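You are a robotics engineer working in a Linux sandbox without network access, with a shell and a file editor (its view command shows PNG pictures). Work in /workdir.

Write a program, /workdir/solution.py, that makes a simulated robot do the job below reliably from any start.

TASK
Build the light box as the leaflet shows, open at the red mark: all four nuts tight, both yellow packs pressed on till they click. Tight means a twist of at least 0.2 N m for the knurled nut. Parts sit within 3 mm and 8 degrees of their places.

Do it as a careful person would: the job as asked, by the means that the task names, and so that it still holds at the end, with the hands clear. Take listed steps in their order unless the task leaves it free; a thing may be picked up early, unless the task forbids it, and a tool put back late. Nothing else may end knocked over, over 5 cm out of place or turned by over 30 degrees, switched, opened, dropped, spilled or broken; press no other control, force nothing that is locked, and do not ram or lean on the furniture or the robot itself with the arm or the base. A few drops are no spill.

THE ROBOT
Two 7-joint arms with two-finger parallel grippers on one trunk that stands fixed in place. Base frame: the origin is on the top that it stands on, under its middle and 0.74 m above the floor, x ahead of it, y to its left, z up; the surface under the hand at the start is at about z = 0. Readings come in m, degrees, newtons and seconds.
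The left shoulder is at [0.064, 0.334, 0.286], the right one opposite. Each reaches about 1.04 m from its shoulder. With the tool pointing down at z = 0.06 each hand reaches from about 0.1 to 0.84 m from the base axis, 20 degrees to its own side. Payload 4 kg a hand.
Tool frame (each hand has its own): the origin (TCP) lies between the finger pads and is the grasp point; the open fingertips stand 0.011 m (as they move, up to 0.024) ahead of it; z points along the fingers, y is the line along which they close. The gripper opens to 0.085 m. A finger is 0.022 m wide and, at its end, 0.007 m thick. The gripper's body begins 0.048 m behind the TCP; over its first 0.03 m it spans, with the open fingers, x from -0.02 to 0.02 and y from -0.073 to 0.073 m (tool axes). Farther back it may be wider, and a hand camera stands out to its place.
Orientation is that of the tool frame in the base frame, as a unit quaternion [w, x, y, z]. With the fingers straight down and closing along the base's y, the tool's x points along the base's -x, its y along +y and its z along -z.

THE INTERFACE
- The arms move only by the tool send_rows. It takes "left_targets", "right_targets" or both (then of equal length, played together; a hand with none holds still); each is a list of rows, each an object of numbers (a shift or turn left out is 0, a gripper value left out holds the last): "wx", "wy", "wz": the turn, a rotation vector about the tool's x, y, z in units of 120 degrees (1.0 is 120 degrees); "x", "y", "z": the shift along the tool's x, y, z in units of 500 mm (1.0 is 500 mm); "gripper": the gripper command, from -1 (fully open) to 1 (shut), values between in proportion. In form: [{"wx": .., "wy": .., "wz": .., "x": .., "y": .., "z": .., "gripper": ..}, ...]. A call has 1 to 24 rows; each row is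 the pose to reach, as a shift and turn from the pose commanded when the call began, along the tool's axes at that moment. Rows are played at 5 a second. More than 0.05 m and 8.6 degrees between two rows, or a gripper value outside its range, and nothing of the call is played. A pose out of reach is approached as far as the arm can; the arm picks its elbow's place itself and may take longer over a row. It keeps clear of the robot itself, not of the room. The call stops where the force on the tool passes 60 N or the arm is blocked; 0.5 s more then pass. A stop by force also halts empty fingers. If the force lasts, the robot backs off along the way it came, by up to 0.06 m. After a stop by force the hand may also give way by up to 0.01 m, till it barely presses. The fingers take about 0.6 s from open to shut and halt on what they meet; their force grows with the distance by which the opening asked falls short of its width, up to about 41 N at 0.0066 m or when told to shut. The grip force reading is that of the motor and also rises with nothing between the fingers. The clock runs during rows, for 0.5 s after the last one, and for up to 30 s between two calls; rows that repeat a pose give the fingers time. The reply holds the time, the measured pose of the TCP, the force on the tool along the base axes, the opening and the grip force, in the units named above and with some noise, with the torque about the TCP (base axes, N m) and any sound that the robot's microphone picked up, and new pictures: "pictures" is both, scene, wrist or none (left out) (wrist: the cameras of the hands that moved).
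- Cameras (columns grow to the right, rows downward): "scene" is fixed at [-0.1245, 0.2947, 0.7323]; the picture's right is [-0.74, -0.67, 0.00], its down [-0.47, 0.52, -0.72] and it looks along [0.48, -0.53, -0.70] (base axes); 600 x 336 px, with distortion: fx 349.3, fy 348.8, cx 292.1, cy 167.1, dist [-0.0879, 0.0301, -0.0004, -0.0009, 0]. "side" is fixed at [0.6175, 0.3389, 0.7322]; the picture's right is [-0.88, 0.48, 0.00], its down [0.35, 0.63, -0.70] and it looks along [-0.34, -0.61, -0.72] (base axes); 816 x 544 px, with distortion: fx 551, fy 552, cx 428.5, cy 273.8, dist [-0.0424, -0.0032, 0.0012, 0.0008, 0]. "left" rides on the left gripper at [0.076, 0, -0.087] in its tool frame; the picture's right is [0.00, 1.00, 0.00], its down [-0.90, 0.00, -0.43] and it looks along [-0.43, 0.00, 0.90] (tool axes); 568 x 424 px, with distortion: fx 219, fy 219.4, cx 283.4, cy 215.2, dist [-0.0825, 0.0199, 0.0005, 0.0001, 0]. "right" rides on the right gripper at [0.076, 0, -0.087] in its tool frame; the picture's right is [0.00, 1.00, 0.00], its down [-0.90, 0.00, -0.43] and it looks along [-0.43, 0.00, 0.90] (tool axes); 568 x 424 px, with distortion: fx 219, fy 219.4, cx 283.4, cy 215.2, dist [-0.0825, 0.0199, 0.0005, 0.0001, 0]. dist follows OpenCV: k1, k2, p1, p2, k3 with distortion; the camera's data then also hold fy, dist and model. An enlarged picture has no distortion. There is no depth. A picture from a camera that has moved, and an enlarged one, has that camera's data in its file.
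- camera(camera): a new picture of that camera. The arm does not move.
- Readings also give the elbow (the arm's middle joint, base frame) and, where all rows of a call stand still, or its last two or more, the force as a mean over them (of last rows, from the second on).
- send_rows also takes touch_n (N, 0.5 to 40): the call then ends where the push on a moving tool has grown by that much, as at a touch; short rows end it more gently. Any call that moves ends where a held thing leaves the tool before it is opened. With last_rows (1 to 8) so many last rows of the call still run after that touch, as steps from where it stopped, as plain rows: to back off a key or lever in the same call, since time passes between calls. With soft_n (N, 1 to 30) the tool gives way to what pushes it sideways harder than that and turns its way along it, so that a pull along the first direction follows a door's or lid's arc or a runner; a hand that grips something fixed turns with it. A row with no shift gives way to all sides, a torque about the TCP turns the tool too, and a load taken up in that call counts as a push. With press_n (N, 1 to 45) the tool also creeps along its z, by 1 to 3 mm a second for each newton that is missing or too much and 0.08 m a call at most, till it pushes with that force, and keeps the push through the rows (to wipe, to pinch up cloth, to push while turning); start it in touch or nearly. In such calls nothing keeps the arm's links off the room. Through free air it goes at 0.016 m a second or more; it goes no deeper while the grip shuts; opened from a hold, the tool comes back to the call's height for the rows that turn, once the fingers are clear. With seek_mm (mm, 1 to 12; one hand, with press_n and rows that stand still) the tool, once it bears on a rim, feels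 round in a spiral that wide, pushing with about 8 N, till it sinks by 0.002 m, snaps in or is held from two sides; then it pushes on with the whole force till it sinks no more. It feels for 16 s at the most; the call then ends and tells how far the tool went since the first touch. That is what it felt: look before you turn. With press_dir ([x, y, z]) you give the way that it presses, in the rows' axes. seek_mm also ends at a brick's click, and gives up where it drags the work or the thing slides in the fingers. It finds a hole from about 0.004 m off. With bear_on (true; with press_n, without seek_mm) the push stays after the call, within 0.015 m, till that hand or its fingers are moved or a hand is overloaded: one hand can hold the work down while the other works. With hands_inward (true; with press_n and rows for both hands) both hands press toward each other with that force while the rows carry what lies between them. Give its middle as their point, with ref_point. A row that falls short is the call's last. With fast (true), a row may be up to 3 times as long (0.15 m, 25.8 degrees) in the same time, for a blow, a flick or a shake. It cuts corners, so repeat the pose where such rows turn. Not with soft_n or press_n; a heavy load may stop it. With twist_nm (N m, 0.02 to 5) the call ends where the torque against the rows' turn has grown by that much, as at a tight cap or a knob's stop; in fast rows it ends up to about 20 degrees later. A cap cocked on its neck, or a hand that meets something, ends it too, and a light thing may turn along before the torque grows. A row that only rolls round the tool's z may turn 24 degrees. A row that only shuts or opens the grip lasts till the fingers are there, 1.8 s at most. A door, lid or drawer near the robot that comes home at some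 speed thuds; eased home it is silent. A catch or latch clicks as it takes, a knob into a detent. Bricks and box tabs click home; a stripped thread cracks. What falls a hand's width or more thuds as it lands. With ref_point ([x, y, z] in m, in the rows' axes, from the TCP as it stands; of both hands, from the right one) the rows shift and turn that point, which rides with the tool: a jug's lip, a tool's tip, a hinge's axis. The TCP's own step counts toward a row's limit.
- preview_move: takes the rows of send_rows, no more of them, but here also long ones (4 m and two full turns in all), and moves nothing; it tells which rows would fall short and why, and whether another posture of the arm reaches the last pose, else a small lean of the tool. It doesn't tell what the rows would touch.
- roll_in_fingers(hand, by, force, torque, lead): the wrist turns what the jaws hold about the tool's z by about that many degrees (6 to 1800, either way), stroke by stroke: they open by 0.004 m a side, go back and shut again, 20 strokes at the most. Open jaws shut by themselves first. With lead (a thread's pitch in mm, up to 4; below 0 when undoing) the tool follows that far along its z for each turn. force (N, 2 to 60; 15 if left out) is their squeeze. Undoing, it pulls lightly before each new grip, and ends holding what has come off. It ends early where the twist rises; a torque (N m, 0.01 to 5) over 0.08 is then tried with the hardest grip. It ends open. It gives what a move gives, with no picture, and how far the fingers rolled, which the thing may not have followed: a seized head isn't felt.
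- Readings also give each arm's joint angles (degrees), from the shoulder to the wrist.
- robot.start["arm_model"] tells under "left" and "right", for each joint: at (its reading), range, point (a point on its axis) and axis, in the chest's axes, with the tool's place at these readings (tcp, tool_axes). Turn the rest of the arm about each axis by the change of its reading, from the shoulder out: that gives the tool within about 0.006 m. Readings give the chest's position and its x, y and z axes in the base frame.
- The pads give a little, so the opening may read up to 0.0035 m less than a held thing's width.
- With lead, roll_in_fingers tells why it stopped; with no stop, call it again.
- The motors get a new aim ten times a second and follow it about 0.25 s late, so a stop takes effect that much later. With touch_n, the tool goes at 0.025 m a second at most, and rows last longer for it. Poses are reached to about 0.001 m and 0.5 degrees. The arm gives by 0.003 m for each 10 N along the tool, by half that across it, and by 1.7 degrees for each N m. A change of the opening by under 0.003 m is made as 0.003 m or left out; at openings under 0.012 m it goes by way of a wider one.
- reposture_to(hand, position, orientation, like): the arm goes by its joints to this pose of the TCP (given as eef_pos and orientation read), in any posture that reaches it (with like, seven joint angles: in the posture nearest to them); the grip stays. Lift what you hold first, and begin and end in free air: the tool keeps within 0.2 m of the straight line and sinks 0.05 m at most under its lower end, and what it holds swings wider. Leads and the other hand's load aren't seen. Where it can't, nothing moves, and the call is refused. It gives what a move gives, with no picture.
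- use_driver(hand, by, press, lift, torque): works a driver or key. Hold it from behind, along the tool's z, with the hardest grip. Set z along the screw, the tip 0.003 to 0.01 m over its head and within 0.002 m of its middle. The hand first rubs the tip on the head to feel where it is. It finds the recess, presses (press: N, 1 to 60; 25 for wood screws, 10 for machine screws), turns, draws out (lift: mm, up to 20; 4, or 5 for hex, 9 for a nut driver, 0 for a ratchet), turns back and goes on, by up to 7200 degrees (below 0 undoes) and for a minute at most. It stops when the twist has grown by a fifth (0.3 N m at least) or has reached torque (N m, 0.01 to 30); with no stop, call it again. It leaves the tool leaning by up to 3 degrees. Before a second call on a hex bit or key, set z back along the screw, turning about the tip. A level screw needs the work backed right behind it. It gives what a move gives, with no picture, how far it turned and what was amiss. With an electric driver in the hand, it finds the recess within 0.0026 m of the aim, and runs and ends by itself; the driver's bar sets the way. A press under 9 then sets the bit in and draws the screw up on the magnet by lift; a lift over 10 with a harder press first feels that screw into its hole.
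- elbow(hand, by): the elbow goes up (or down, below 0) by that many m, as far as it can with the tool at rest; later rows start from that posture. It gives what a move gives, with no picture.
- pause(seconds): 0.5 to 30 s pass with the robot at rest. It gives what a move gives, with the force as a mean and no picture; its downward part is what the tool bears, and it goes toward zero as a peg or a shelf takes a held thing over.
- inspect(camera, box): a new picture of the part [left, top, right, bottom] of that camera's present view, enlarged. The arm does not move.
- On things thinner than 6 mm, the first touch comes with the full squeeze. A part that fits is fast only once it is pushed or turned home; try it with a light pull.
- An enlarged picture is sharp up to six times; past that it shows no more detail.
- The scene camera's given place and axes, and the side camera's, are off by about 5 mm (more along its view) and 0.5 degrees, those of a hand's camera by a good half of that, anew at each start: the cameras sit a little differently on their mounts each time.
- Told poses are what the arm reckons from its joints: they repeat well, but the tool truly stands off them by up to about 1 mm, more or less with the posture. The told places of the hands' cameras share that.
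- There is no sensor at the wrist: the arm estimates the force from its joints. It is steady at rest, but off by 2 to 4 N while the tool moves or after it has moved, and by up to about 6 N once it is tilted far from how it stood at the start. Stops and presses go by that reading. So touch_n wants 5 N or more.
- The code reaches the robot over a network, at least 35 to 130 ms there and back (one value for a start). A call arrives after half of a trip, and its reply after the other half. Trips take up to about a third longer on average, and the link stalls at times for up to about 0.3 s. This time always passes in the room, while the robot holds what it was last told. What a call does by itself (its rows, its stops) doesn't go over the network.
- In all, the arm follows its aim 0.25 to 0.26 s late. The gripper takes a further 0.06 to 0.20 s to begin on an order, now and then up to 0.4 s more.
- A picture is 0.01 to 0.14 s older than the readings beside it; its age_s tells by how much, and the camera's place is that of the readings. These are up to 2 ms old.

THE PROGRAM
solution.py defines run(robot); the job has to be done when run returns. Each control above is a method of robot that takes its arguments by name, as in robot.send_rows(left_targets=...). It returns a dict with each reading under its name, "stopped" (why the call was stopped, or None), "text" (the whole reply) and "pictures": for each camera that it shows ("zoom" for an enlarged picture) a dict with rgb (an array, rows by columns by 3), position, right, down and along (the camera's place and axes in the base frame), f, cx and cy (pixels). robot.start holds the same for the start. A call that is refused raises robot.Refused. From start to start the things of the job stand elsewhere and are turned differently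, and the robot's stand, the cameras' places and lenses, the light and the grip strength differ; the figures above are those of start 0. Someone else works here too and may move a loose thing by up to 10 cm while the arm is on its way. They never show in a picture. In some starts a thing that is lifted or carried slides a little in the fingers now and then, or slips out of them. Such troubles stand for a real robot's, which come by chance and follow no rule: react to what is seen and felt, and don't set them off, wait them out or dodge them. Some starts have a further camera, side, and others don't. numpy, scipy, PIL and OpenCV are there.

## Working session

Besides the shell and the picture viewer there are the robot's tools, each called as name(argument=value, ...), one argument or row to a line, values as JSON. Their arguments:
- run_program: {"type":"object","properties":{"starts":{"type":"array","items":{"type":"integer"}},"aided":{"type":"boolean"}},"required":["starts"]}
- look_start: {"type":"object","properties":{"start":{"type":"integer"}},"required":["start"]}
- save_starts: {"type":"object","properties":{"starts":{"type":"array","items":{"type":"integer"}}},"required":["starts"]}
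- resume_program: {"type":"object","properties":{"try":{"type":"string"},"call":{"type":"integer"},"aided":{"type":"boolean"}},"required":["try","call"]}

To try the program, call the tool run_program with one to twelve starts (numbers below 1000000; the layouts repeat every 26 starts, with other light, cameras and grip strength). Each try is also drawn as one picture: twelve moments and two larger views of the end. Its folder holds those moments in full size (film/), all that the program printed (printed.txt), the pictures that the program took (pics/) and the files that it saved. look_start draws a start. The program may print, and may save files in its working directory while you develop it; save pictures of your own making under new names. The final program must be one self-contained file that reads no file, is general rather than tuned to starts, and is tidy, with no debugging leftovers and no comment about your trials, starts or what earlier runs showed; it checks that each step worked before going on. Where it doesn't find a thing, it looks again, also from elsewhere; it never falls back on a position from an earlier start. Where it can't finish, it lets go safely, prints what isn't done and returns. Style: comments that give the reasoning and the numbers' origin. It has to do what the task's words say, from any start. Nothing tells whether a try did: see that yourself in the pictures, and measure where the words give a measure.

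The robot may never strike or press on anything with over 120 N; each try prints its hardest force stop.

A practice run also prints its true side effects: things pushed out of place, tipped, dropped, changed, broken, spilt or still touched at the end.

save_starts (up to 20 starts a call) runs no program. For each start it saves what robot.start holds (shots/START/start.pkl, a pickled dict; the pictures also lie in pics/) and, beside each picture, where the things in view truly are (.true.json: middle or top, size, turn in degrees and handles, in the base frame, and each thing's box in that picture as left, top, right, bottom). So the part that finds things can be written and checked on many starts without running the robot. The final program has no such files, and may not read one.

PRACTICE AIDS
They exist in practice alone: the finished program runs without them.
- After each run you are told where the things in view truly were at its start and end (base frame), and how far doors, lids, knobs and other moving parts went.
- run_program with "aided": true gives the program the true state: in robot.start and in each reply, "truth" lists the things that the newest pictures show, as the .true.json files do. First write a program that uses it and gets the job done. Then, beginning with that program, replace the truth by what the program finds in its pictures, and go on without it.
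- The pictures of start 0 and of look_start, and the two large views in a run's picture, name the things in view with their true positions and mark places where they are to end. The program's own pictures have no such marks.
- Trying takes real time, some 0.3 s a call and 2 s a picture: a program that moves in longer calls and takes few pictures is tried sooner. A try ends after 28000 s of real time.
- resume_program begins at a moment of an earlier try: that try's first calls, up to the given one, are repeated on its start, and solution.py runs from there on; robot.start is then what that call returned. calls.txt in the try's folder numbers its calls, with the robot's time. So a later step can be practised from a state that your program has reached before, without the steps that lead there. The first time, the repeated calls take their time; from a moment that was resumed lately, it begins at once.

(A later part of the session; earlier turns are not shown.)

```bash
cd /workdir && cat src/50_scene.py
```

```text
# ---------------------------------------------------------------- finding things

CELL = 2 * MM
TABLE = np.stack(np.meshgrid(np.arange(384) * CELL - 0.04, np.arange(640) * CELL - 0.82, [0.0], indexing="ij"), -1)[:, :, 0]


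def tints(rgb):
    r, g, b = np.moveaxis(np.log(rgb + 6), -1, 0)
    return np.stack([r - g, g - b, g], -1)


def wood_tint(view):
    """The table's colour: the median of the bright, tan pixels over the work place."""
    P = TABLE[70:270:4, 200:460:4].reshape(-1, 3)
    t = tints(sample(view.rgb, view.project(P[view.shows(P)]))[:, None])[:, 0]
    return np.median(t[(t[:, 0] > 0.05) & (t[:, 0] < 0.5) & (t[:, 1] > 0.15) & (t[:, 1] < 0.8) & (t[:, 2] > 4.2)], 0)


def likeness(rgb, wood, colour):
    mean, spread = COLOURS[colour]
    return np.float32(np.exp(-0.5 * (((tints(rgb) - wood - mean) / spread) ** 2).sum(-1)))


def colour_at(views, wood, colour, P, others=()):
    """How well the colour fits at these points, as a mean over the views that show them."""
    got = [likeness(sample(v.rgb, v.project(Q)), wood, colour) for v in views
           for Q in [P[v.shows(P, [(s, T, 2 * MM) for s, T in others])]] if len(Q)]
    return np.concatenate(got).mean() if got else 0.0


def covered(view, bodies, grow):
    """A mask of the pixels that these bodies cover, grow pixels wider."""
    mask = np.zeros(view.rgb.shape[:2], np.uint8)
    for shape, T in bodies:
        for solid in shape.solids:
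            cv2.fillConvexPoly(mask, cv2.convexHull(np.int32(np.rint(view.project(apply(T, solid.corners))))), 1)
    return np.float32(cv2.dilate(mask, np.ones((2 * grow + 1,) * 2)))


def laid_out(view, image, P):
    """The image's values where the points P show, and 0 outside of it."""
    uv = np.float32(view.project(P))
    return cv2.remap(np.float32(image), uv[..., 0], uv[..., 1], cv2.INTER_LINEAR)


def overlay(views, wood, kind, foot, others):
    """All views laid on the plane of the part's top, where only things of that height
    agree: edges (strength and doubled angle as a complex number), and the part's colour."""
    edges, paint, total, most = 0, 0, 0, 1e-9
    P = TABLE + UP * (foot + kind.height)
    for view in views:
        clear = laid_out(view, 1 - covered(view, view.blockers + others, 2), P)
        weight = cv2.erode(clear, np.ones((3, 3))) / ((P - view.pose[:3, 3]) ** 2).sum(-1) ** 2
        layers = laid_out(view, tints(cv2.GaussianBlur(view.rgb, (0, 0), 0.6) + 14) * [2.5, 2, 1], P)
        slope = sum(cv2.Sobel(layers, cv2.CV_32F, *d, scale=1 / 8) * k for d, k in (((0, 1), 1), ((1, 0), 1j)))
        tensor = (slope ** 2).sum(-1)
        edges += weight * tensor / (np.abs(tensor) + 0.05 ** 2)
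        paint += weight * laid_out(view, likeness(view.rgb, wood, kind.colour), TABLE + UP * (foot + kind.skin[0, 2]))
        total, most = total + weight, np.maximum(most, weight)
    # What one view alone shows may be at any height, so it counts half.
    return edges / (total + most), paint / (total + most)


def sightings(views, wood, kind, foot, others, count):
    """Things where the outline of the part's top lies on edges and holds its colour, best first."""
    edges, paint = (fft.fft2(np.complex64(m)) for m in overlay(views, wood, kind, foot, others))
    rim = np.moveaxis(Shape().rim(kind.outline, 0, CELL / 2).points, 1, 0)
    step = min(np.degrees(3 * CELL / kind.length), 15)
    best, best_yaw = np.zeros(edges.shape), np.zeros(edges.shape)

    def matched(spectrum, P, values):
        pattern = np.zeros(spectrum.shape, np.complex64)
        np.add.at(pattern, tuple(np.rint(P[:, :2] / CELL).astype(int).T), values / len(P))
        return np.maximum(fft.ifft2(spectrum * np.conj(fft.fft2(pattern))).real, 0)

    for yaw in [0] if kind.round else np.arange(0, min(kind.symmetry, 180), step):
        T = rot("z", yaw)
        normal = apply(T, rim[3]) @ [1, 1j, 0]
        inside = np.vstack([apply(T, rim[0]) * k for k in (0.4, 0.55, 0.7)])
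        score = matched(edges, apply(T, rim[0]), normal ** 2) * matched(paint, inside, 1.0)
        best, best_yaw = np.maximum(best, score), np.where(score > best, yaw, best_yaw)
    peaks = np.argwhere((best == cv2.dilate(best, np.ones((9, 9)))) & (best > 0.015))
    peaks = sorted(map(tuple, peaks), key=lambda at: -best[at])[:count]
    return [Thing(kind, flat(*TABLE[at][:2], foot, best_yaw[at] + turn), best[at])
            for at in peaks for turn in range(0, kind.symmetry, 180)]


def standing(kind, reach, turn):
    """The freedom of a loose part; a panel also leans in its slot."""
    lean = about(frame(UP * kind.height), [(ROLL, 3 * DEG)]) if kind in PANELS else []
    return on_table(reach, 0 if kind.round else turn) + lean


def askew(kind, reach, turn):
    """The freedom of a part that may have fallen: all but the spin of a round one."""
    turns = [(axis, turn * DEG) for axis in (ROLL, PITCH, YAW) if abs(axis[3:] @ kind.axis) < 0.5]
    return about(frame(UP * kind.height / 2), [(axis, reach) for axis in (X, Y, Z)] + turns)


def overlap(a, b):
    """Whether the middle line of one thing runs through the other."""
    def inside(p, q):
        line = apply(inv(q.pose) @ p.pose, np.outer(np.linspace(-0.4, 0.4, 17), [p.kind.length, 0, 0]))
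        return ((np.abs(line[:, :2]) < [q.kind.length / 2 + 4 * MM, q.kind.width / 2 + 8 * MM]).all(1)).any()
    return inside(a, b) or inside(b, a)


def rated(views, wood, guess, freedom, others):
    """The guess fitted in the three nearest views.  In many pictures real parts scored over 0.75 and look-alikes under 0.7."""
    kind, P = guess.kind, apply(guess.pose, guess.kind.skin)
    views = sorted(views, key=lambda v: np.linalg.norm(v.pose[:3, 3] - P[0]) / (v.shows(P).mean() + 1e-3))[:3]
    found = fit(views, kind.shape, guess.pose, freedom, others + [(SLOT, guess.pose)] * (kind in PANELS))
    colour = min(colour_at(views, wood, kind.colour, apply(found.pose, kind.skin), others) / 0.2, 1)
    sunk = max(-apply(found.pose, kind.corners)[:, 2].min() - 2 * MM, 0)
    return Thing(kind, found.pose, found.quality * colour * (1 - sunk / 0.02))


def best_first(things, taken=()):
    """The things by quality, without those in the place of a better one or of a taken one."""
    kept = []
    for thing in sorted(things, key=lambda t: -t.quality):
        if not any(overlap(thing, t) for t in [*taken, *kept]):
            kept.append(thing)
    return kept


def detect(views, wood, kind, count, known):
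    """Up to count parts, as they are laid out for the job, that are none of the known things."""
    others = [(t.kind.shape, t.pose) for t in known]
    things = [rated(views, wood, guess, standing(kind, 6 * MM, 3), others)
              for foot in kind.feet for guess in sightings(views, wood, kind, foot, others, count + 4)]
    return [t for t in best_first(things, known) if t.quality > 0.68][:count]


def hunt(views, wood, kind, feet, others, count, guesses=()):
    """What may be a part of this kind in any stance, also aslant, at about one of these heights."""
    guesses = list(guesses)
    for stance in kind.stances:
        found = [t for foot in feet for t in sightings(views, wood, stance, foot, others, count)]
        guesses += sorted(found, key=lambda t: -t.quality)[:3 * count]
    return best_first(rated(views, wood, t, askew(t.kind, 7 * MM, 10), others) for t in guesses)


class Clutter:
    """Wall, leaflet and whatever else stands around: all the space through which
    no view shows the table or a known body.  That errs on the large side."""
    STEP = 3 * CELL

    def __init__(self, views, wood, bodies):
        floor, levels = TABLE[::3, ::3], np.arange(60) * self.STEP
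        free = np.zeros((len(levels),) + floor.shape[:2], bool)
        votes = np.zeros(floor.shape[:2])
        for view in views:
            table = cv2.erode(np.float32(likeness(view.rgb, wood, "wood") > 0.2), np.ones((3, 3)))
            known, clear = covered(view, bodies, 4), 1 - covered(view, view.blockers, 3)
            free |= np.array([laid_out(view, np.maximum(table, known) * clear, floor + UP * z) > 0.5 for z in levels])
            votes += laid_out(view, (2 * table - 1) * (1 - known) * clear, floor)
        # Nothing hangs over the table, so above a free place all is free.  Specks are noise.
        height = np.uint8((~np.logical_or.accumulate(free)).sum(0))
        height = cv2.morphologyEx(cv2.medianBlur(height, 5), cv2.MORPH_CLOSE, np.ones((3, 3)))
        # The leaflet at the far side slopes back at 60 degrees, which views from the front can't carve.
        behind = np.zeros(height.shape[1])
        for x, row in zip(floor[:, 0, 0], height):
            behind = (behind + 1) * (row > 0)
            if x > 0.45:
                row[:] = np.minimum(row, 0.08 / self.STEP + 2.2 * behind)
        solid = height[..., None] > np.arange(len(levels))
        self.gaps = (distance_transform_edt(~solid) - distance_transform_edt(solid)) * self.STEP
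        self.bare = distance_transform_edt((votes > 0) & (height == 0)) * self.STEP
        # By touch, the wall stands at least 8 mm behind where the table seems to end.
        self.wall = np.median([floor[0, row.argmax(), 1] for row in height == 0 if row.any()]) - 8 * MM

    def cells(self, P):
        return tuple(np.clip(np.rint((P - TABLE[0, 0]) / self.STEP).astype(int), 0, np.array(self.gaps.shape) - 1).T)

    def distance(self, P):
        return self.gaps[self.cells(P)]

    def bare_table(self, P):
        """How far the bare table reaches round these points."""
        return self.bare[self.cells(P)[:2]]
```

```bash
cd /workdir && cat src/70_job.py
```

```text
# ---------------------------------------------------------------- looking and handling

def finger_shape(opening):
    """The fingers and their links, as far as they hide things from the hand camera."""
    shape, h, t = Shape(), opening / 2, tips_ahead(opening)
    for s in (-1, 1):
        shape.solid(rectangle(0.022, 0.006, 0, s * (h + 0.0048)), t - 0.04, t)
        shape.solid(rectangle(0.03, 0.03, 0, s * (h + 0.018)), -0.06, t - 0.03)
    return shape.solid(rectangle(0.04, 0.14), -0.09, -0.06)


def likeliest(shift, noise):
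    """How a part has moved in the jaws, from a measured shift.  One picture hardly tells a
    shift along its view from none, so weigh it against what is usual: a firm hold, or a slide."""
    cases = []
    for chance, spread in ((0.85, (0.7, 0.7, 0.4, 0.3, 0.4, 0.4)), (0.15, (2, 0.7, 8, 0.3, 3, 0.4))):
        prior = np.diag((np.repeat([MM, DEG], 3) * spread) ** 2)
        weighed = np.linalg.solve(prior + noise, shift)
        cases.append((2 * np.log(chance) - shift @ weighed - np.linalg.slogdet(prior + noise)[1], prior @ weighed))
    return max(cases, key=lambda case: case[0])[1]


# The left hand: out of the way, and looking at what the right one holds up over the middle of the table.
PARKED, WATCHING, SHOWING = hand_pose([0.3, 0.55, 0.36], 40), hand_pose([0.35, 0.42, 0.34], 90, 42), [0.35, -0.02, 0.3]


class Worker:
    """Looks at things, takes them up and sets them down."""

    def __init__(self, robot):
        self.arm, self.room = Arm(robot), Room()
        self.wide = View(robot.start["pictures"]["right"])
        self.camera = inv(self.arm.pose) @ self.wide.told
        self.mount, self.calibrated, self.wood = np.eye(4), False, None
        # The held thing; the hand in its frame when it was taken, and as last measured.
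        self.held = self.taken = self.grasp = None

    def foresee(self, hand):
        """The hand camera's view from this pose, without its picture."""
        view = self.wide
        view.told, view.mount, view.blockers = hand @ self.camera, self.mount, [(finger_shape(self.arm.opening), hand)]
        if self.arm.holding:
            view.blockers.append((self.held.kind.shape, hand @ inv(self.grasp)))
        return view

    def zoom(self, camera, wide, points, margin):
        """The part of a camera's wide view that shows these points, enlarged 6 times at most."""
        uv = np.clip(wide.project(points), 0, wide.size)
        low, high = uv.min(0) - margin, uv.max(0) + margin
        half = np.clip(((high - low) / wide.size).max(), 1 / 6, 1) * wide.size / 2
        middle = np.clip((low + high) / 2, half, wide.size - half)
        return self.arm.picture(camera, np.rint(np.r_[middle - half, middle + half]).astype(int).tolist())

    def look(self, points=None, margin=8, at_held=False):
        """A view by the hand camera: all of it, or enlarged to these points."""
        wide = self.foresee(self.arm.pose)
        picture = self.arm.picture("right") if points is None else self.zoom("right", wide, points, margin)
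        return View(picture, self.mount, wide.blockers[:1 if at_held else 2])

    def load(self):
        return apply(inv(self.grasp), self.held.kind.corners) if self.arm.holding else ()

    def rise(self):
        high = raised(self.arm.aim, self.load())
        if high[2, 3] > self.arm.aim[2, 3] + MM and self.arm.move(high, 0.015):
            raise Trouble("the hand was stopped on its way up")

    def travel(self, T):
        """Up to cruising height and across to above T.  Long ways go by the joints,
        since rows that turn the hand swing the elbow out toward the wall."""
        self.rise()
        arm, load = self.arm, self.load()
        goal = raised(T, load)
        if (np.abs(untwist(inv(arm.aim) @ goal)) < np.repeat([0.07, 6 * DEG], 3)).all() and not arm.move(goal, 0.015):
            return
        for stop in self.room.route(arm.aim, goal, arm.opening, load):
            self.swing(stop)

    def swing(self, T, halvings=2):
        """The robot refuses some wide swings whole, but makes them in halves."""
        try:
            if self.arm.reposture(T):
                raise Trouble("the arm was stopped on its way")
        except Refused:
            if not halvings:
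                raise
            for stop in links((posture(self.arm.aim) + posture(T)) / 2)[1], T:
                self.swing(stop, halvings - 1)

    def calibrate(self):
        """The camera's error on its mount stays with the hand and the plate stays on the table,
        so views of the plate with the wrist turned four ways give both."""
        guess, corners = self.room.base, BASE.corners[1::2]
        views, seen = [], []
        for turn in (-135, -45, 45, 135):
            self.travel(hand_pose(guess[:3, 3], azimuth(guess[:3, 3]) + turn))
            view = self.look(apply(guess, corners), 14)
            rough = on_table(12 * MM, 3) + [(Z, 6 * MM)]
            found = fit([view], BASE.shape, guess, rough)
            found = refine([view], BASE.shape, found.pose, rough + [(ROLL, DEG), (PITCH, DEG)], ())
            if found.quality > 0.6:
                views.append(view)
                seen.append(view.project(apply(found.pose, corners)))
        if len(views) < 4:
            raise Trouble("the base can't be made out from all sides")

        def base(p):
            return guess @ twist(np.r_[p[6:8], 0, p[8:]])

        def misses(p):
            for view in views:
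                view.mount = twist(p[:6])
            pixels = [view.project(apply(base(p), corners)) - uv for view, uv in zip(views, seen)]
            # Corners are good to 0.2 px; the mount is off by about 3 mm and a quarter degree.
            return np.r_[np.ravel(pixels) / 0.2, p[:3] / (3 * MM), p[3:6] / (0.25 * DEG)]

        p = least_squares(misses, np.zeros(11), x_scale=1e-3).x
        self.mount, self.calibrated, self.room.base = twist(p[:6]), True, upright(base(p))

    def near_view(self, thing, reach):
        top = thing.kind.corners[1::2] if thing.kind is POST else thing.kind.corners
        return self.look(np.vstack([apply(shifted(thing.pose, (x, y, 0)), top) for x, y in rectangle(2 * reach, 2 * reach)]), 4)

    def measure(self, thing, views, reach, turn):
        """Renew the pose of a loose thing from close views of it."""
        kind = thing.kind
        others = self.room.bodies(thing) + [(SLOT, thing.pose)] * (kind in PANELS)
        found = fit(views, kind.shape, thing.pose, standing(kind, reach, turn), others)
        if found.quality < 0.5:
            raise Trouble(f"the {kind.name} isn't where it was")
        thing.pose = found.pose

    def examine(self, guess):
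        """What enlarged views from three sides make of a thing: its stance, its pose and how well that fits."""
        room, views = self.room, []
        corners = np.vstack([apply(guess.pose, guess.kind.corners) + (x, y, 0) for x, y in rectangle(0.04, 0.04)])
        eye = [*guess.middle[:2], max(0.31, guess.middle[2] + 0.25)]

        def merit(hand):
            free = reachable(hand) and min(room.clearance([hand], self.arm.opening)) > 0.01
            return free, round(self.foresee(hand).shows(corners).mean(), 1)

        for side in np.c_[circle(2, n=3), np.zeros(3)]:
            turns = [hand_pose((0, 0, 0), azimuth(eye) + turn) for turn in (0, 60, -60, 120, -120)]
            self.travel(max((shifted(T, eye + side * out - apply(T, self.camera[:3, 3]))
                             for out in (0.13, 0.09, 0.05, 0, -0.05) for T in turns), key=merit))
            views.append(self.look(corners, 4))
        feet = np.unique(np.maximum(guess.pose[2, 3] + np.array([-0.01, 0, 0.01]), 0))
        return hunt(views, self.wood, guess.kind, feet, room.bodies(), 1, [guess])[0]

    def reach_for(self, thing, grip):
        """Bring the open jaws round a thing, looking from high up and again from just above it."""
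        arm, kind = self.arm, thing.kind

        def hand(height=0.0):
            return above(thing.gripped @ grip.coming, height)

        self.rise()
        arm.grip(grip.opening)
        # From straight above a panel is a mere line; its ends show well only from the sides.
        views = []
        for aside in (0.055, -0.055) if kind in PANELS else (0,):
            self.travel(shifted(hand(kind.bite + 0.03), upright(thing.pose)[:3, 1] * aside))
            views.append(self.near_view(thing, 8 * MM))
        self.measure(thing, views, 8 * MM, 5)
        near = hand(kind.bite + 0.03)
        if arm.move(shifted(near, UP * (arm.aim[2, 3] - near[2, 3])), 0.015) or arm.move(near, 0.02, touch_n=12):
            raise Trouble(f"the hand met something above the {kind.name}")
        self.measure(thing, [self.near_view(thing, 3 * MM)] + views * (kind in PANELS), 3 * MM, 1)
        if arm.move(hand(kind.bite + 0.005), 0.01, touch_n=8) or arm.move(hand(), 0.004, touch_n=8):
            if arm.pose[2, 3] > hand(2.5 * MM)[2, 3]:
                raise Trouble(f"the fingers met something at the {kind.name}")

    def take(self, thing, grip):
        """A thing that can't be taken is looked for anew, and then tried in another grip."""
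        arm, room, kind = self.arm, self.room, thing.kind
        try:
            self.reach_for(thing, grip)
            arm.grip(0)
            if not -min(4.5 * MM, grip.span / 2) < arm.opening - grip.span < 2 * MM:
                arm.grip(grip.opening)
                raise Trouble(f"the jaws didn't close on the {kind.name}")
        except Trouble:
            room.bumps.append(thing.gripped @ grip.coming)
            raise
        finally:
            room.loose.remove(thing)
        # The pads centre the part and lay its faces flat on themselves; along them it stays where it was.
        reached = grip.shut @ inv(thing.gripped @ grip.coming) @ arm.pose
        across = grip.shut[:3, 1] * ((reached - grip.shut)[:3, 3] @ grip.shut[:3, 1])
        self.grasp = self.taken = hand_pose(reached[:3, 3] - across, yaw_of(grip.shut), lean_of(reached))
        self.held, arm.holding, thing.pose = thing, grip.span, arm.pose @ inv(self.grasp)
        # Draw it gently off its peg or out of its slot.
        arm.move(above(arm.aim, 0.03), 0.008)

    def gauge(self):
        """Measure how the held part sits in the jaws."""
        kind, hand = self.held.kind, self.arm.pose
        pads = flat(*apply(self.taken, UP * 0.012), yaw_of(self.taken))
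        guess, taken = hand @ inv(self.grasp), hand @ inv(self.taken)
        view = self.look(apply(guess, kind.corners), 16, at_held=True)
        free = about(pads, zip(np.eye(6), (2 * MM, MM, 4 * MM, DEG, 2 * DEG, DEG)))
        firm = fit([view], kind.shape, guess, about(pads, [(X, 2 * MM), (Y, MM)]))
        slid = fit([view], kind.shape, shifted(taken, -UP * kind.bite * 0.4),
                   about(pads, [(X, 4 * MM), (Y, MM), (Z, kind.bite * 0.6), (PITCH, 5 * DEG)]))
        firm, slid = (refine([view], kind.shape, f.pose, free, ()) for f in (firm, slid))
        found = slid if slid.quality > firm.quality + 0.08 else firm
        if found.quality > 0.4:
            # Shading moves whole edges by some 0.15 mm, and a part shows about six of them.
            pixels = 0.15 * MM * view.focal[0] / np.linalg.norm(view.pose[:3, 3] - apply(taken, pads[:3, 3]))
            noise = np.linalg.inv(6 * found.hold / pixels ** 2 + np.diag(np.repeat([0.05, 1.0], 3) ** -2))
            shift = likeliest(untwist(inv(taken @ pads) @ found.pose @ pads), noise)
            self.grasp = inv(pads @ twist(shift) @ inv(pads)) @ self.taken

    def show(self):
        """Measure a held panel, which its own hand sees edge on, with the other hand's camera.  Shown
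        both ways round, that camera's error cancels, except along the fingers; the own camera gives that."""
        arm, kind, shifts = self.arm, self.held.kind, []
        middle = inv(self.grasp) @ frame(UP * kind.height / 2)
        for yaw in (0, 180):
            self.travel(hand_pose(SHOWING, yaw))
            arm.reposture(WATCHING, "left")
            guess = arm.pose @ inv(self.grasp)
            picture = self.zoom("left", View(arm.picture("left")), apply(guess, kind.corners), 14)
            view = View(picture, blockers=self.foresee(arm.pose).blockers[:1])
            freedom = about(frame(UP * kind.height / 2), [(X, 0.015), (Y, 0.008), (Z, 0.015), (PITCH, 8 * DEG)])
            found = fit([view], kind.shape, guess, freedom)
            if found.quality > 0.5:
                shifts.append(untwist(inv(guess @ self.grasp @ middle) @ found.pose @ self.grasp @ middle))
        arm.reposture(PARKED, "left")
        if len(shifts) == 2:
            held = middle @ twist(np.mean(shifts, 0) * [1, 0, 1, 0, 1, 0]) @ inv(middle) @ inv(self.grasp)
            view = self.look(apply(arm.pose @ held, kind.corners), 16, at_held=True)
            found = fit([view], kind.shape, arm.pose @ held, about(inv(held), [(Y, MM), (Z, 0.008)]))
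            self.grasp = self.taken = inv(found.pose) @ arm.pose

    def release(self):
        self.arm.grip(self.arm.holding + 2 * self.held.kind.spare)
        self.rise()

    def set_down(self, T, stance):
        """Put the held part on the table or its holder, in this stance; it is let go only
        once it stands.  The push also turns back a part that has pivoted in the jaws."""
        arm, kind = self.arm, self.held.kind
        hand = T @ (frame() if stance is kind else kind.tip) @ self.taken
        self.travel(hand)
        arm.move(above(hand, kind.bite + 0.01), 0.02, touch_n=12)
        arm.move(above(hand, -0.003), 0.002, touch_n=12 if kind in PANELS else 6)
        if arm.pose[2, 3] > hand[2, 3] + kind.bite:
            raise Trouble(f"something is in the way of setting the {kind.name} down")
        self.held.kind, self.held.pose = stance, T
        self.room.loose.append(self.held)
        self.release()

    def relay(self, thing, stance, worth):
        """Move a part to open table in whatever grip it allows, if that costs less than worth."""
        room, kind = self.room, thing.kind
        skews = range(-45, 46, 15) if kind in (RAIL, BAR, PACK) and thing.pose[2, 3] < 5 * MM else (0,)
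        cost, plan = room.plan(thing, list(islice(room.free_spots(stance, thing.middle), 12)), stance, skews)
        if cost < worth:
            grip, thing.pose, target = plan
            self.take(thing, grip)
            self.set_down(target, stance)
        return cost < worth

    def stand_up(self, thing):
        """Tip a fallen part back, a quarter turn at a time; from a tight spot it is first moved as it lies."""
        while thing.kind.before is not thing.kind:
            if not self.relay(thing, thing.kind.before, 16):
                self.relay(thing, thing.kind, 20)
                if not self.relay(thing, thing.kind.before, 40):
                    return False
        return True
```

```bash
cd /workdir && cat src/80_build.py; cat build.sh dev/log.py dev/inj.py dev/x16.py dev/ck.py
```

```text
# ---------------------------------------------------------------- building

class Step:
    """One part of the leaflet.  entry is the height at which it meets its guide; it
    counts as in place if it stops less than slack above its place (in the base's frame)."""

    def __init__(self, kind, place, entry, slack):
        self.kind, self.place, self.entry, self.slack = kind, place, entry, slack * MM


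# The red mark is on the base's -y side.  A nut meets its thread 6.6 mm above its place,
# a pack its contacts 2.4 mm above; each slack is well under what a part on a rim would show.
LEAFLET = ([Step(PUCK, flat(0, 0, RECESS_FLOOR, 0), PLATE, 3)]
           + [Step(POST, flat(x, y, PLATE, 0), ROD_TOP, 32) for x, y in RODS]
           + [Step(BACKDROP, flat(0, 0.065, PLATE, 0), POST_TOP, 30)]
           + [Step(DIFFUSER, flat(x, 0, PLATE, 90), POST_TOP, 30) for x in (0.09, -0.09)]
           + [Step(RAIL, flat(x, 0, POST_TOP, 90), ROD_TOP, 9) for x in (0.09, -0.09)]
           + [Step(BAR, flat(0, y, RAIL_TOP, 0), ROD_TOP, 9) for y in (0.065, -0.065)]
           + [Step(NUT, flat(x, y, BAR_TOP, 0), ROD_TOP, 9) for x, y in RODS]
           + [Step(PACK, flat(0, y, BAR_TOP, 0), BAR_TOP + 4 * MM, 5.5) for y in (0.065, -0.065)])
THREAD = 6.6 * MM
MARK = np.c_[rectangle(12 * MM, 2 * MM, 0, -0.074), [PLATE] * 4]


class Builder(Worker):
    """Works through the leaflet."""

    def __init__(self, robot):
        super().__init__(robot)
        self.todo, self.surveys, self.clicked = list(LEAFLET), 0, False

    def overlook(self):
        """Pictures of the whole work place, each time from somewhat other places."""
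        room, aside = self.room, circle(0.05, n=5)[2 * self.surveys % 5] * (self.surveys > 0)
        self.surveys += 1
        views = []
        if self.wood is None:
            self.travel(hand_pose([0.42, -0.17, 0.35], 0))
            views.append(self.look())
            self.wood = wood_tint(views[0])
            room.wall = Clutter(views, self.wood, []).wall
        right, middle, left = room.wall + 0.15, room.wall + 0.42, min(room.wall + 0.66, 0.08)
        for place in ((0.45, right), (0.45, middle), (0.42, left), (0.22, left), (0.22, middle), (0.22, right)):
            # Close to the shoulder the elbow swings back, where it may meet the wall.
            poses = [hand_pose([*(place + aside + [ahead, 0]), 0.35], 0) for ahead in np.arange(5) * 0.025]
            self.travel(max(poses, key=lambda T: min(room.clearance([T], self.arm.opening, self.load())[0], 0.015)))
            views.append(self.look())
        return views

    def find_base(self, views):
        """The plate looks the same from both ends; the red mark tells them apart
        at first, and later the way that it stood before."""
        room = self.room
        guesses = [t.pose for t in sightings(views, self.wood, BASE, 0, [], 3)] + ([] if room.base is None else [room.base])
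        if room.base is not None:
            guesses = [T @ rot("z", 180 * (T[:3, 0] @ room.base[:3, 0] < 0)) for T in guesses]
        found = max((fit(views, room.box(), T, on_table(6 * MM, 3)) for T in guesses), key=lambda f: f.quality, default=Fit(None))
        if found.quality < 0.5:
            raise Trouble("the base isn't in sight")
        if room.base is None:
            ends = [found.pose, found.pose @ rot("z", 180)]
            red = [colour_at(views, self.wood, "mark", apply(T, MARK)) for T in ends]
            if max(red) < 3 * min(red) + 0.02:
                raise Trouble("the red mark can't be made out")
            found.pose = ends[np.argmax(red)]
        room.base = found.pose

    def survey(self):
        """Find the base, the parts that are still to go in, and what else stands around."""
        room = self.room
        self.arm.reposture(PARKED, "left")
        views = self.overlook()
        self.find_base(views)
        if not self.calibrated:
            self.calibrate()
            for view in views:
                view.mount = self.mount
            # Tall things first, since they hide the low ones.
            for kind in (POST, BACKDROP, DIFFUSER, RAIL, BAR, PUCK, PACK, NUT):
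                room.loose += detect(views, self.wood, kind, self.missing(kind), [Thing(BASE, room.base)] + room.loose)
        else:
            room.loose = [t for t in room.loose if self.unmoved(t, views)]
        room.clutter = Clutter(views, self.wood, room.bodies())
        room.wall = room.clutter.wall
        if self.missing(self.todo[0].kind):
            self.recover(self.todo[0], views)
            room.clutter = Clutter(views, self.wood, room.bodies())

    def unmoved(self, thing, views):
        found = rated(views, self.wood, thing, standing(thing.kind, 2 * MM, 1), self.room.bodies(thing))
        return found.quality > 0.68 and np.linalg.norm(found.middle - thing.middle) < 4 * MM

    def missing(self, kind):
        return sum(step.kind is kind for step in self.todo) - sum(t.kind in kind.stances for t in self.room.loose)

    def recover(self, step, views):
        """Look for parts that were dropped or moved: on the table, the base and the holders, and at their place in the box."""
        room, kind = self.room, step.kind
        guesses = hunt(views, self.wood, kind, (0, 0.012, 0.022), room.bodies(), self.missing(kind) + 2)
        sure = [t for t in guesses[:4] if t.quality > 0.85]
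        for guess in sure + [Thing(kind, room.base @ step.place)] + [t for t in guesses[len(sure):4] if t.quality > 0.45]:
            if self.missing(kind):
                thing = self.examine(guess)
                if thing.quality > 0.7 and all(np.linalg.norm(thing.middle - t.middle) > 0.015 for t in room.loose):
                    room.loose.append(thing)

    def fetch(self, step):
        """Take up the handiest part for this step; returns its place, turned to suit the hand.
        One that has fallen over or onto the base goes first, since it may be in the way of the others."""
        room, kind = self.room, step.kind
        things, goals = [t for t in room.loose if t.kind in kind.stances], [room.base @ step.place]
        things = [t for t in things if t.kind is not kind and self.stand_up(t)] or [t for t in things if t.kind is kind]
        if not things:
            raise Trouble(f"no {kind.name} is in sight that the hand can get at")
        cost, plan, thing = min((room.plan(t, goals, kind) + (t,) for t in things),
                                key=lambda option: option[0] - 20 * overlap(option[2], Thing(BASE, room.base)))
        if cost > 12 and kind not in PANELS and self.relay(thing, kind, cost - 4):
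            cost, plan = room.plan(thing, goals, kind)
        if plan is None:
            raise Trouble(f"the hand can't get at the {kind.name}")
        grip, thing.pose, target = plan
        self.take(thing, grip)
        return inv(room.base) @ target

    def guide(self, kind, place):
        """What leads the part to its place: the recess, the bar, or the rod or post at the camera's end.
        Returns its shape, its pose on the base, points that the camera must see, and its play."""
        if kind is PUCK:
            return RECESS, frame(), RECESS.points[::6, 0], on_table(3 * MM)
        if kind is PACK:
            return BAR.shape, shifted(place, -UP * BAR.height), PACK.corners[::2] * 1.2 + UP * BAR.height, on_table(3 * MM, 1)
        end = apply(place, self.grasp[:3, 0] * [kind.length / 2, 0, 0])
        x, y = min(RODS, key=lambda rod: np.linalg.norm(rod - end[:2]))
        if kind in PANELS:
            return POST.shape, frame((x, y, PLATE)), POST.corners[1::2], on_table(2 * MM, 3)
        tip = Solid(rectangle(8 * MM, 8 * MM), max(place[2, 3], POST_TOP), ROD_TOP)
        return rods_shape([(0, 0)]), frame((x, y, 0)), tip.corners, on_table(2 * MM)

    def sight(self, kind, place):
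        """Hover with the part and measure both it and its guide; returns the hand's pose for the seated part.
        One camera sees both from one spot, so most of its error drops out."""
        room = self.room
        shape, at, points, play = self.guide(kind, place)
        hand = raised(room.base @ place @ self.grasp, self.load())

        def merit(T):
            free = reachable(T) and room.clearance([T], self.arm.opening, self.load())[0] > 5 * MM
            return free, self.foresee(T).shows(apply(room.base @ at, points)).sum()

        # Stand no farther back or aside than it takes to see past the held part.
        steps = [(0, 0), (12, 0), (25, 0), (40, 0)] + [(back, side) for back in (0, 25) for side in (25, -25, 45, -45)]
        self.travel(max((shifted(hand, upright(hand)[:3, :2] @ [-back, side] * MM) for back, side in steps), key=merit))
        self.gauge()
        found = fit([self.look()], room.box(), room.base, on_table(6 * MM, 2))
        if found.quality < 0.4:
            raise Trouble("the base isn't where it was")
        room.base = found.pose
        guess = room.base @ at
        others = [(s, T) for s, T in room.bodies() if s is not BASE.shape and (s is not shape or apart(T, guess) > 5 * MM)]
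        found = fit([self.look(apply(guess, points), 10)], shape, guess, play, others)
        return shifted(room.base @ place, (found.pose - guess)[:3, 3] * (found.quality > 0.5)) @ self.grasp

    def lower(self, step, seat):
        """Down toward the seat, by touch; whether the part got there.  If not, the hand is back above the guide."""
        arm = self.arm
        entry = shifted(seat, UP * (step.entry - step.place[2, 3]))
        if arm.pose[2, 3] > entry[2, 3] + 0.012:
            arm.move(shifted(entry, UP * (arm.aim[2, 3] - entry[2, 3])), 0.015)
            if arm.move(shifted(entry, UP * 0.02), 0.02, touch_n=12):
                raise Trouble(f"the {step.kind.name} met something above its place")
        caught = arm.move(shifted(entry, UP * 0.004), 0.008, touch_n=8) or arm.move(shifted(entry, -UP * 0.005), MM, touch_n=5)
        # Once it is in its guide, friction may stop it on the way, so try a little harder.
        for force in () if caught else (8, 12, 16):
            if arm.pose[2, 3] > seat[2, 3] + step.slack:
                arm.move(shifted(seat, -UP * 0.002), 0.003, touch_n=force)
        # A panel that stops short has slid in the jaws, or has pivoted and stands askew in its grooves.
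        short = arm.pose[2, 3] - seat[2, 3]
        if short < step.slack and (short < 6 * MM or step.kind not in PANELS or self.spot(step)):
            return True
        arm.move(shifted(arm.aim, UP * (entry[2, 3] + 0.008 - arm.aim[2, 3])), 0.005)
        if step.kind in PANELS and not caught:
            raise Trouble(f"the {step.kind.name} went into its grooves askew")
        return False

    def insert(self, step, place):
        """Guides leave about a millimetre of play.  If the part lands on a rim, measure
        again, since it may have slid in the jaws, and then feel round that far."""
        ring = circle(2.6 * MM, n=6)[[0, 3, 1, 4, 2, 5]]
        for attempt, offsets in enumerate(([(0, 0)], [(0, 0)], [(0, 0), *ring])):
            seat = self.sight(step.kind, place)
            slide = np.abs(untwist(self.taken @ inv(self.grasp))) > np.repeat([2 * MM, 0.7 * DEG], 3)
            if step.kind in PANELS and (attempt or slide.any()):
                self.show()
                seat = self.sight(step.kind, place)
            if any(self.lower(step, shifted(seat, (x, y, 0))) for x, y in offsets):
                return
        raise Trouble(f"the {step.kind.name} doesn't go into its place")

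    def spot(self, step):
        """The part of this step if the hand camera, from above its place, sees it there; else None."""
        room, kind = self.room, step.kind
        T = shifted(room.base @ step.place, UP * THREAD * (kind is NUT))
        view = self.look(apply(T, kind.corners), 14, at_held=True)
        found = fit([view], kind.shape, T, on_table(2 * MM, 0 if kind.round else 1) + [(Z, 3 * MM)], room.bodies())
        colour = colour_at([view], self.wood, kind.name, apply(found.pose, kind.skin), room.bodies())
        self.seen = found.quality, colour
        # The empty recess has the puck's outline, and the bare bar has edges like a pack's.
        least_edges, least_colour = {PUCK: (0.5, 0.1), PACK: (0.4, 0.22), RAIL: (0.75, 0), BACKDROP: (0.75, 0)}.get(kind, (0.6, 0))
        return Thing(kind, found.pose) if found.quality > least_edges and colour >= least_colour else None

    def in_place(self, step, thing):
        """Whether a part that was found after a mishap has stayed in its place or slid into it."""
        kind, off = step.kind, inv(self.room.base @ step.place) @ thing.pose
        miss = apply(off, UP * kind.height / 2) - UP * kind.height / 2
        miss[2] -= np.clip(miss[2], 0, THREAD * (kind is NUT))
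        straight = off[2, 2] > np.cos(4 * DEG) and (kind.round or abs(wrap(yaw_of(off), kind.symmetry)) < 4)
        return thing.kind is kind and straight and np.linalg.norm(miss) < 2.5 * MM and (self.clicked or kind is not PACK)

    def press_home(self):
        """Push the held pack on until it clicks, with 50 N at most."""
        arm = self.arm
        arm.heard = ""
        # The arm gives 3 mm for each 10 N, so each row adds under 7 N.
        for _ in range(12):
            if "snap" in arm.heard or arm.force > 46 or arm.play([shifted(arm.aim, -UP * 0.002)]):
                break
        arm.play([shifted(arm.aim, UP * arm.force * 0.3 * MM)])
        # A pack that stands a light pull is home even if its click went unheard.
        self.clicked = "snap" in arm.heard or arm.move(shifted(arm.pose, UP * 0.008), MM, touch_n=6)
        if not self.clicked:
            raise Trouble("the pack didn't click")

    def tighten(self, nut):
        """Run a nut down its thread (1 mm pitch, six turns) with an upright hand centred on it.  The wrist's
        torque reading is coarse, so ask for well over 0.2 N m and take a stop only when it repeats."""
        arm, p = self.arm, nut.pose[:3, 3]
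        nut.pose, grip = flat(*p, azimuth(p)), Grip(NUT)
        grip.coming = shifted(grip.coming, UP * 0.002)
        self.reach_for(nut, grip)
        stops = 0
        for _ in range(9):
            stopped = arm.call("roll_in_fingers", hand="right", by=720, lead=1.0, torque=0.38, force=25)
            stops = stops + 1 if stopped and "torque" in stopped else 0
            if stops == 2 or stopped and not stops:
                break
        self.rise()
        if stops < 2:
            raise Trouble("the nut didn't get tight")

    def build(self, step):
        room, kind = self.room, step.kind
        part = next((t for t in room.loose if self.in_place(step, t)), None)
        if part:
            room.loose.remove(part)
        else:
            self.insert(step, self.fetch(step))
            if kind is PACK:
                self.press_home()
            self.release()
            part = self.spot(step)
            if part is None:
                raise Trouble(f"the {kind.name} isn't seen in its place")
        if kind is NUT:
            self.tighten(part)
        room.built.append(Thing(kind, step.place))
        self.clicked = False

    def put_back(self):
        """Empty the hand: where the part came from, or else on open table."""
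        if self.arm.holding:
            kind = self.held.kind
            try:
                self.set_down(self.held.pose, kind)
            except Dropped:
                raise
            except Trouble:
                for T in islice(self.room.free_spots(kind, self.held.middle), 1):
                    self.set_down(T, kind)

    def work(self):
        failures, unsure = 0, not self.surveys
        while self.todo and failures < 8:
            try:
                if unsure:
                    self.put_back()
                    self.survey()
                self.build(self.todo[0])
            except Trouble as trouble:
                print(f"{self.todo[0].kind.name}: {trouble}")
                failures, unsure = failures + 1, True
            else:
                self.todo.pop(0)
                failures, unsure = 0, False


def run(robot):
    builder = Builder(robot)
    builder.work()
#!/bin/bash
# build.sh [dev files...] : src/*.py + the given files -> solution.py
cat /workdir/src/*.py "$@" > /workdir/solution.py && python -m py_compile /workdir/solution.py

# ---- development harness
import pickle,time,os,base64,zlib,sys,traceback
HARD={}; NFIT=[0]; NCALL=[0]; TRUTH=[None]; W=[None]; CLOCK=[0]
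def say(*a): open('log.txt','a').write(' '.join(str(np.round(x,4)) if isinstance(x,(float,np.ndarray)) else str(x) for x in a)+'\n')
def mm(v): return '('+' '.join('%.1f'%x for x in np.r_[v[:3]*1e3,np.degrees(v[3:])])+')'
def short(T): return '[%.1f %.1f %.1f %.1f°]'%(*(T[:3,3]*1e3),yaw_of(T))
_print=print
def print(*a): say('PRINT',*a); open('ev.txt','a').write(f'{NCALL[0]} '+' '.join(map(str,a))+'\n')
def overlay_pic(tag,view,shape,pose,others,q):
    n=NFIT[0]; NFIT[0]+=1
    im=np.ascontiguousarray(np.clip(view.rgb[...,::-1],0,255).astype(np.uint8))
    uv,_,_=outline_in(view,shape,pose,np.eye(6)[:1],others)
    for u,v in uv: cv2.circle(im,(int(u*8),int(v*8)),7,(255,0,255),-1,cv2.LINE_AA,3)
    os.makedirs('fits',exist_ok=True); cv2.putText(im,f'{n} {tag} {q:.2f}',(4,18),0,.6,(0,255,255),2); cv2.imwrite(f'fits/{n:03d}.jpg',im,[1,80])
    return n,len(uv)
_fit=fit
def fit(views,shape,T,freedom,others=()):
    f=_fit(views,shape,T,freedom,others); fr=sys._getframe(1); who=fr.f_code.co_name
    if who=='rated': who=fr.f_back.f_code.co_name
    if who not in('detect','<genexpr>','<listcomp>','hunt','unmoved'):
        n,c=overlay_pic(who,views[0],shape,f.pose,others,f.quality)
        say('  FIT',n,who,'pic',getattr(views[0],'number',None),'q %.2f n %d'%(f.quality,c),mm(untwist(inv(T)@f.pose)))
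    return f
class Spy:
    def __init__(s,robot): s.r=robot; s.start=robot.start; s.Refused=robot.Refused
    def __getattr__(s,c):
        def call(**k):
            NCALL[0]+=1
            try: t=getattr(s.r,c)(**k)
            except s.Refused as e: say(NCALL[0],c,'REFUSED',e); raise
            CLOCK[0]=t.get('clock',CLOCK[0])
            if c in('camera','inspect','preview_move'):
                TRUTH[0]=t.get('truth')
                for p in t['pictures'].values(): p['number']=NCALL[0]
                return t
            rows=k.get('right_targets',[])
            o=' '.join(f'{a}={round(b,4) if isinstance(b,float) else b}' for a,b in k.items() if a not in('right_targets','like','position','orientation','hand'))
            if rows and 'gripper' in rows[0]: o+='grip %.2f'%rows[0]['gripper']
            known=('eef_pos','orientation','contact_force','wrist_torque','grip_width','grip_force','joint angles','elbow')
            extra=' | '.join(l for l in t['text'].split('\n') if not l.startswith(tuple(h+'_'+q for h in('left','right') for q in known)+('chest','clock','stopped','right joints allow','head pan','left_mean','right_mean','hardest','stops so','left joints allow')) and l!=t['stopped'])
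            for l in t['text'].split('\n'):
                if l.startswith(('hardest','stops so')) and HARD.get(l[:5])!=l: HARD[l[:5]]=l; extra+=' !! '+l
            say(NCALL[0],c[:4],len(rows),o,'t',t['clock'],'p',' '.join('%.1f'%(x*1e3) for x in t['right_eef_pos']),'F',t['right_contact_force'],'w %.1f'%(t['right_grip_width']*1e3),t['right_grip_force'],(t['stopped'] or '')[:90],extra,*([t['right_wrist_torque'],t['right_joint angles'][6]] if c[:4]=='roll' else []))
            return t
        return call
_vi=View.__init__
def _init(s,picture,*a,**k): _vi(s,picture,*a,**k); s.number=picture.get('number')
View.__init__=_init
def kname(k): return k.name+('' if k is k.stances[0] else '/%d'%k.stances.index(k))
KINDS={kname(s):s for k in list(globals().values()) if isinstance(k,Kind) for s in k.stances}
class Pk(pickle.Pickler):
    def persistent_id(s,o):
        if isinstance(o,Kind): return ('kind',kname(o))
        if isinstance(o,Step): return ('step',LEAFLET.index(o))
        if isinstance(o,Spy): return ('spy',0)
    def reducer_override(s,o):
        if isinstance(o,type) and o.__name__ in globals() and globals()[o.__name__] is o: return (eval,(f'__import__("builtins").G[{o.__name__!r}]',))
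        return NotImplemented
import builtins,io; builtins.G=globals()
def save(w,name):
    rgb=w.wide.rgb; w.wide.rgb=None; st=w.arm.state; w.arm.state={}; cl=w.room.clutter
    if cl: g=cl.gaps; cl.gaps=np.int8(np.clip(g/.002,-100,100))
    b=io.BytesIO(); Pk(b).dump((NCALL[0],w.__dict__)); w.wide.rgb=rgb; w.arm.state=st
    if cl: cl.gaps=g
    os.makedirs('ck',exist_ok=True); open(f'ck/{NCALL[0]}.pkl','wb').write(zlib.compress(b.getvalue())); say('CHECKPOINT',NCALL[0],name)
def make(robot):
    spy=Spy(robot)
    if 'RESUME' not in globals(): return Builder(spy)
    class Up(pickle.Unpickler):
        def persistent_load(s,p): return KINDS[p[1]] if p[0]=='kind' else LEAFLET[p[1]] if p[0]=='step' else spy
    NCALL[0],d=Up(io.BytesIO(zlib.decompress(base64.b64decode(RESUME)))).load()
    r=robot.pause(seconds=.5); r2=robot.camera(camera='right'); NCALL[0]+=2
    spy.start={**robot.start,**r,'pictures':r2['pictures']}
    w=Builder(spy); w.__dict__.update(d); w.arm.state=dict(spy.start)
    if w.room.clutter: w.room.clutter.gaps=w.room.clutter.gaps*.002
    return w
def after(cls,name,fn,before=None):
    old=getattr(cls,name)
    def new(s,*a,**k):
        if before: before(s,*a)
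        r=old(s,*a,**k)
        if fn: fn(s,r,*a)
        return r
    setattr(cls,name,new)
after(Builder,'build',None,lambda w,step,*a:save(w,'STEP %d %s'%(LEAFLET.index(step),step.kind.name)))
after(Builder,'survey',lambda w,r:say('SURVEY base',short(w.room.base),'wall %.3f'%w.room.wall,'mount',mm(untwist(w.mount)),*[kname(t.kind)+short(t.pose) for t in w.room.loose]))
after(Worker,'take',None,lambda w,t,g:say('TAKE',kname(t.kind),short(t.pose),'lean %.0f'%lean_of(g.shut),'at',mm(g.shut[:3,3]),'turn %.0f %.0f'%(yaw_of(g.shut),yaw_of(g.coming))))
def near_truth(p):
    c=[(np.linalg.norm(t['centre']-p),i,t) for i,t in enumerate(TRUTH[0] or []) if t['name']!='light box base']
    if c and min(c)[0]<.04: t=min(c)[2]; return 'TRUE-EST',mm(t['centre']-p),'tilt',t['tilt']
    return ()
after(Worker,'gauge',lambda w,r:say('  GAUGE',mm(untwist(w.taken@inv(w.grasp))),*near_truth(apply(w.arm.pose@inv(w.grasp),UP*w.held.kind.height/2))))
after(Builder,'spot',lambda w,r,step:say('SPOT',sys._getframe(2).f_code.co_name,step.kind.name,np.round(w.seen,2),*near_truth(apply(w.room.base@step.place,UP*step.kind.height/2))))
after(Builder,'lower',lambda w,r,step,seat:say('LOWER',step.kind.name,r,mm(w.arm.pose[:3,3]-seat[:3,3])))
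def dump(views,name,extra): pickle.dump(([{k:v for k,v in x.__dict__.items() if k not in('rgb','blockers','_slopes')}|{'rgb':np.uint8(x.rgb),'hand':x.blockers[0][1]} for x in views],extra),open(name,'wb'))
def tell(t): return '%s q %.2f %s tilt %.0f'%(kname(t.kind),t.quality,mm(t.middle),np.degrees(np.arccos(min(t.pose[2,2],1))))
_hunt=hunt
def hunt(views,wood,kind,feet,others,count,guesses=()):
    r=_hunt(views,wood,kind,feet,others,count,guesses)
    if W[0] is None: return r
    if guesses:
        n=[overlay_pic('examine '+kname(r[0].kind),v,r[0].kind.shape,r[0].pose,others,r[0].quality)[0] for v in views]
        say('EXAMINE',n,tell(guesses[0]),'->',tell(r[0]),*near_truth(r[0].middle)); open('ev.txt','a').write('   exam %d %s %s\n'%(n[0],tell(r[0]),' '.join(map(str,near_truth(r[0].middle)))))
        dump(views,f'exam{n[0]}.pkl',(W[0].arm.opening,wood,kname(guesses[0].kind),guesses[0].pose,[(kname(t.kind),t.pose) for t in W[0].room.loose]+[(kname(t.kind),W[0].room.base@t.pose) for t in W[0].room.built]+[('base',W[0].room.base)],TRUTH[0]))
    else: say('HUNT',*[tell(t)+';' for t in r[:5]])
    return r
after(Worker,'show',lambda w,r:say('  SHOWN',*near_truth(apply(w.arm.pose@inv(w.grasp),UP*w.held.kind.height/2))))
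after(Worker,'relay',lambda w,r,t,st,worth:say('RELAY',kname(t.kind),kname(st),worth,r))
after(Room,'plan',lambda room,r,t,*a:say('  PLAN',kname(t.kind),mm(t.middle),'cost %.1f'%r[0]))
def odd(w,views):
    if 'truth' not in w.arm.robot.start: return
    for t in w.arm.robot.r.camera(camera='scene')['truth']:
        if t['tilt']>6: say('ODD',t); open('ev.txt','a').write(f"   odd {t['name']} tilt {t['tilt']} {t['centre']}\n")
    NCALL[0]+=1
    dump(views,f'views{NCALL[0]}.pkl',w.arm.opening)
after(Builder,'overlook',odd)
def score(robot):
    if 'truth' not in robot.start: return ''
    seen={}
    for cam in('scene','right'):
        for t in robot.camera(camera=cam)['truth']: seen[(t['name'],*t['centre'])]=t
    b=[t for t in seen.values() if t['name']=='light box base']
    if not b: return 'nobase'
    B=flat(*b[0]['centre'][:2],0,b[0]['yaw'])
    for t in seen.values(): say('END',t['name'],mm(apply(inv(B),t['centre'])),'yaw',round(wrap(t['yaw']-b[0]['yaw'])),'tilt',t['tilt'],t['foot_top_z'],{k:v for k,v in t.items() if k not in('name','centre','size','yaw','tilt','foot_top_z')} or '')
def run(robot):
    w=W[0]=make(robot)
    try: (main if 'main' in globals() else Builder.work)(w)
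    except Exception: say(traceback.format_exc()); _print('CRASH',traceback.format_exc()[-300:])
    score(robot)
    _print('left',len(w.todo),'calls',NCALL[0],'t',CLOCK[0],'events',len(open('ev.txt').readlines()) if os.path.exists('ev.txt') else 0)


# ---- injected slips: INJ = {kind name: how many}; the jaws open a little at a random moment after the take
INJ=globals().get('INJ') or {}
BOX=globals().get('BOX',.25)
rng=np.random.default_rng(0); _fetch=Builder.fetch
def fetch(w,step):
    global rng
    place=_fetch(w,step); arm=w.arm; kind=step.kind
    if INJ.get(kind.name,0)>0:
        INJ[kind.name]-=1; rng=np.random.default_rng(int(abs(arm.pose[0,3])*1e6))
        T=raised(arm.aim,w.load()); phase='rise'
        if rng.random()<BOX:
            phase='box'; w.travel(shifted(w.room.base@place@w.grasp,(*rng.normal(0,.006,2),0))); T=arm.aim
        else: T=shifted(arm.aim,(T-arm.aim)[:3,3]*rng.random())
        s={NUT:35,PACK:25,PUCK:20,BAR:5,RAIL:5,POST:4}.get(kind,2.5)
        arm.move(T@rot('y',np.clip(rng.normal(0,s),-45,45))@rot('x',np.clip(rng.normal(0,s/2 if kind not in(BAR,RAIL) else 12),-25,25)),.02)
        p=(arm.pose@inv(w.grasp))[:3,3]; arm.grip(arm.holding+.008); arm.call('pause',arm.aim,seconds=1.5)
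        w.rise(); save(w,'DROPPED')
        raise Dropped(f'INJECTED {phase} {mm(p)}')
    return place
Builder.fetch=fetch

INJ={'puck':1,'post':2}
def main(w):
    w.todo=LEAFLET[:5]; w.work()
exec(open('/workdir/dev/util.py').read()); exec(src()); exec(open('/workdir/dev/log.py').read().replace("def say(*a): open('log.txt','a').write(","def say(*a): sys.stdout.write("))
print=_print; fit=_fit
def ck(run,n):
    class Up(pickle.Unpickler):
        def persistent_load(s,p): return KINDS[p[1]] if p[0]=='kind' else LEAFLET[p[1]] if p[0]=='step' else None
    _,d=Up(io.BytesIO(zlib.decompress(open(f'/workdir/runs/{run}/ck/{n}.pkl','rb').read()))).load()
    w=Builder.__new__(Builder); w.__dict__.update(d)
    if w.room.clutter: w.room.clutter.gaps=w.room.clutter.gaps*.002
    return w
def heights(w):
    h=(w.room.clutter.gaps<=0).sum(2); im=cv2.applyColorMap(np.uint8(h*4),cv2.COLORMAP_TURBO); im[h==0]=0
    return cv2.resize(im[::-1,::-1],None,fx=3,fy=3,interpolation=0)
```

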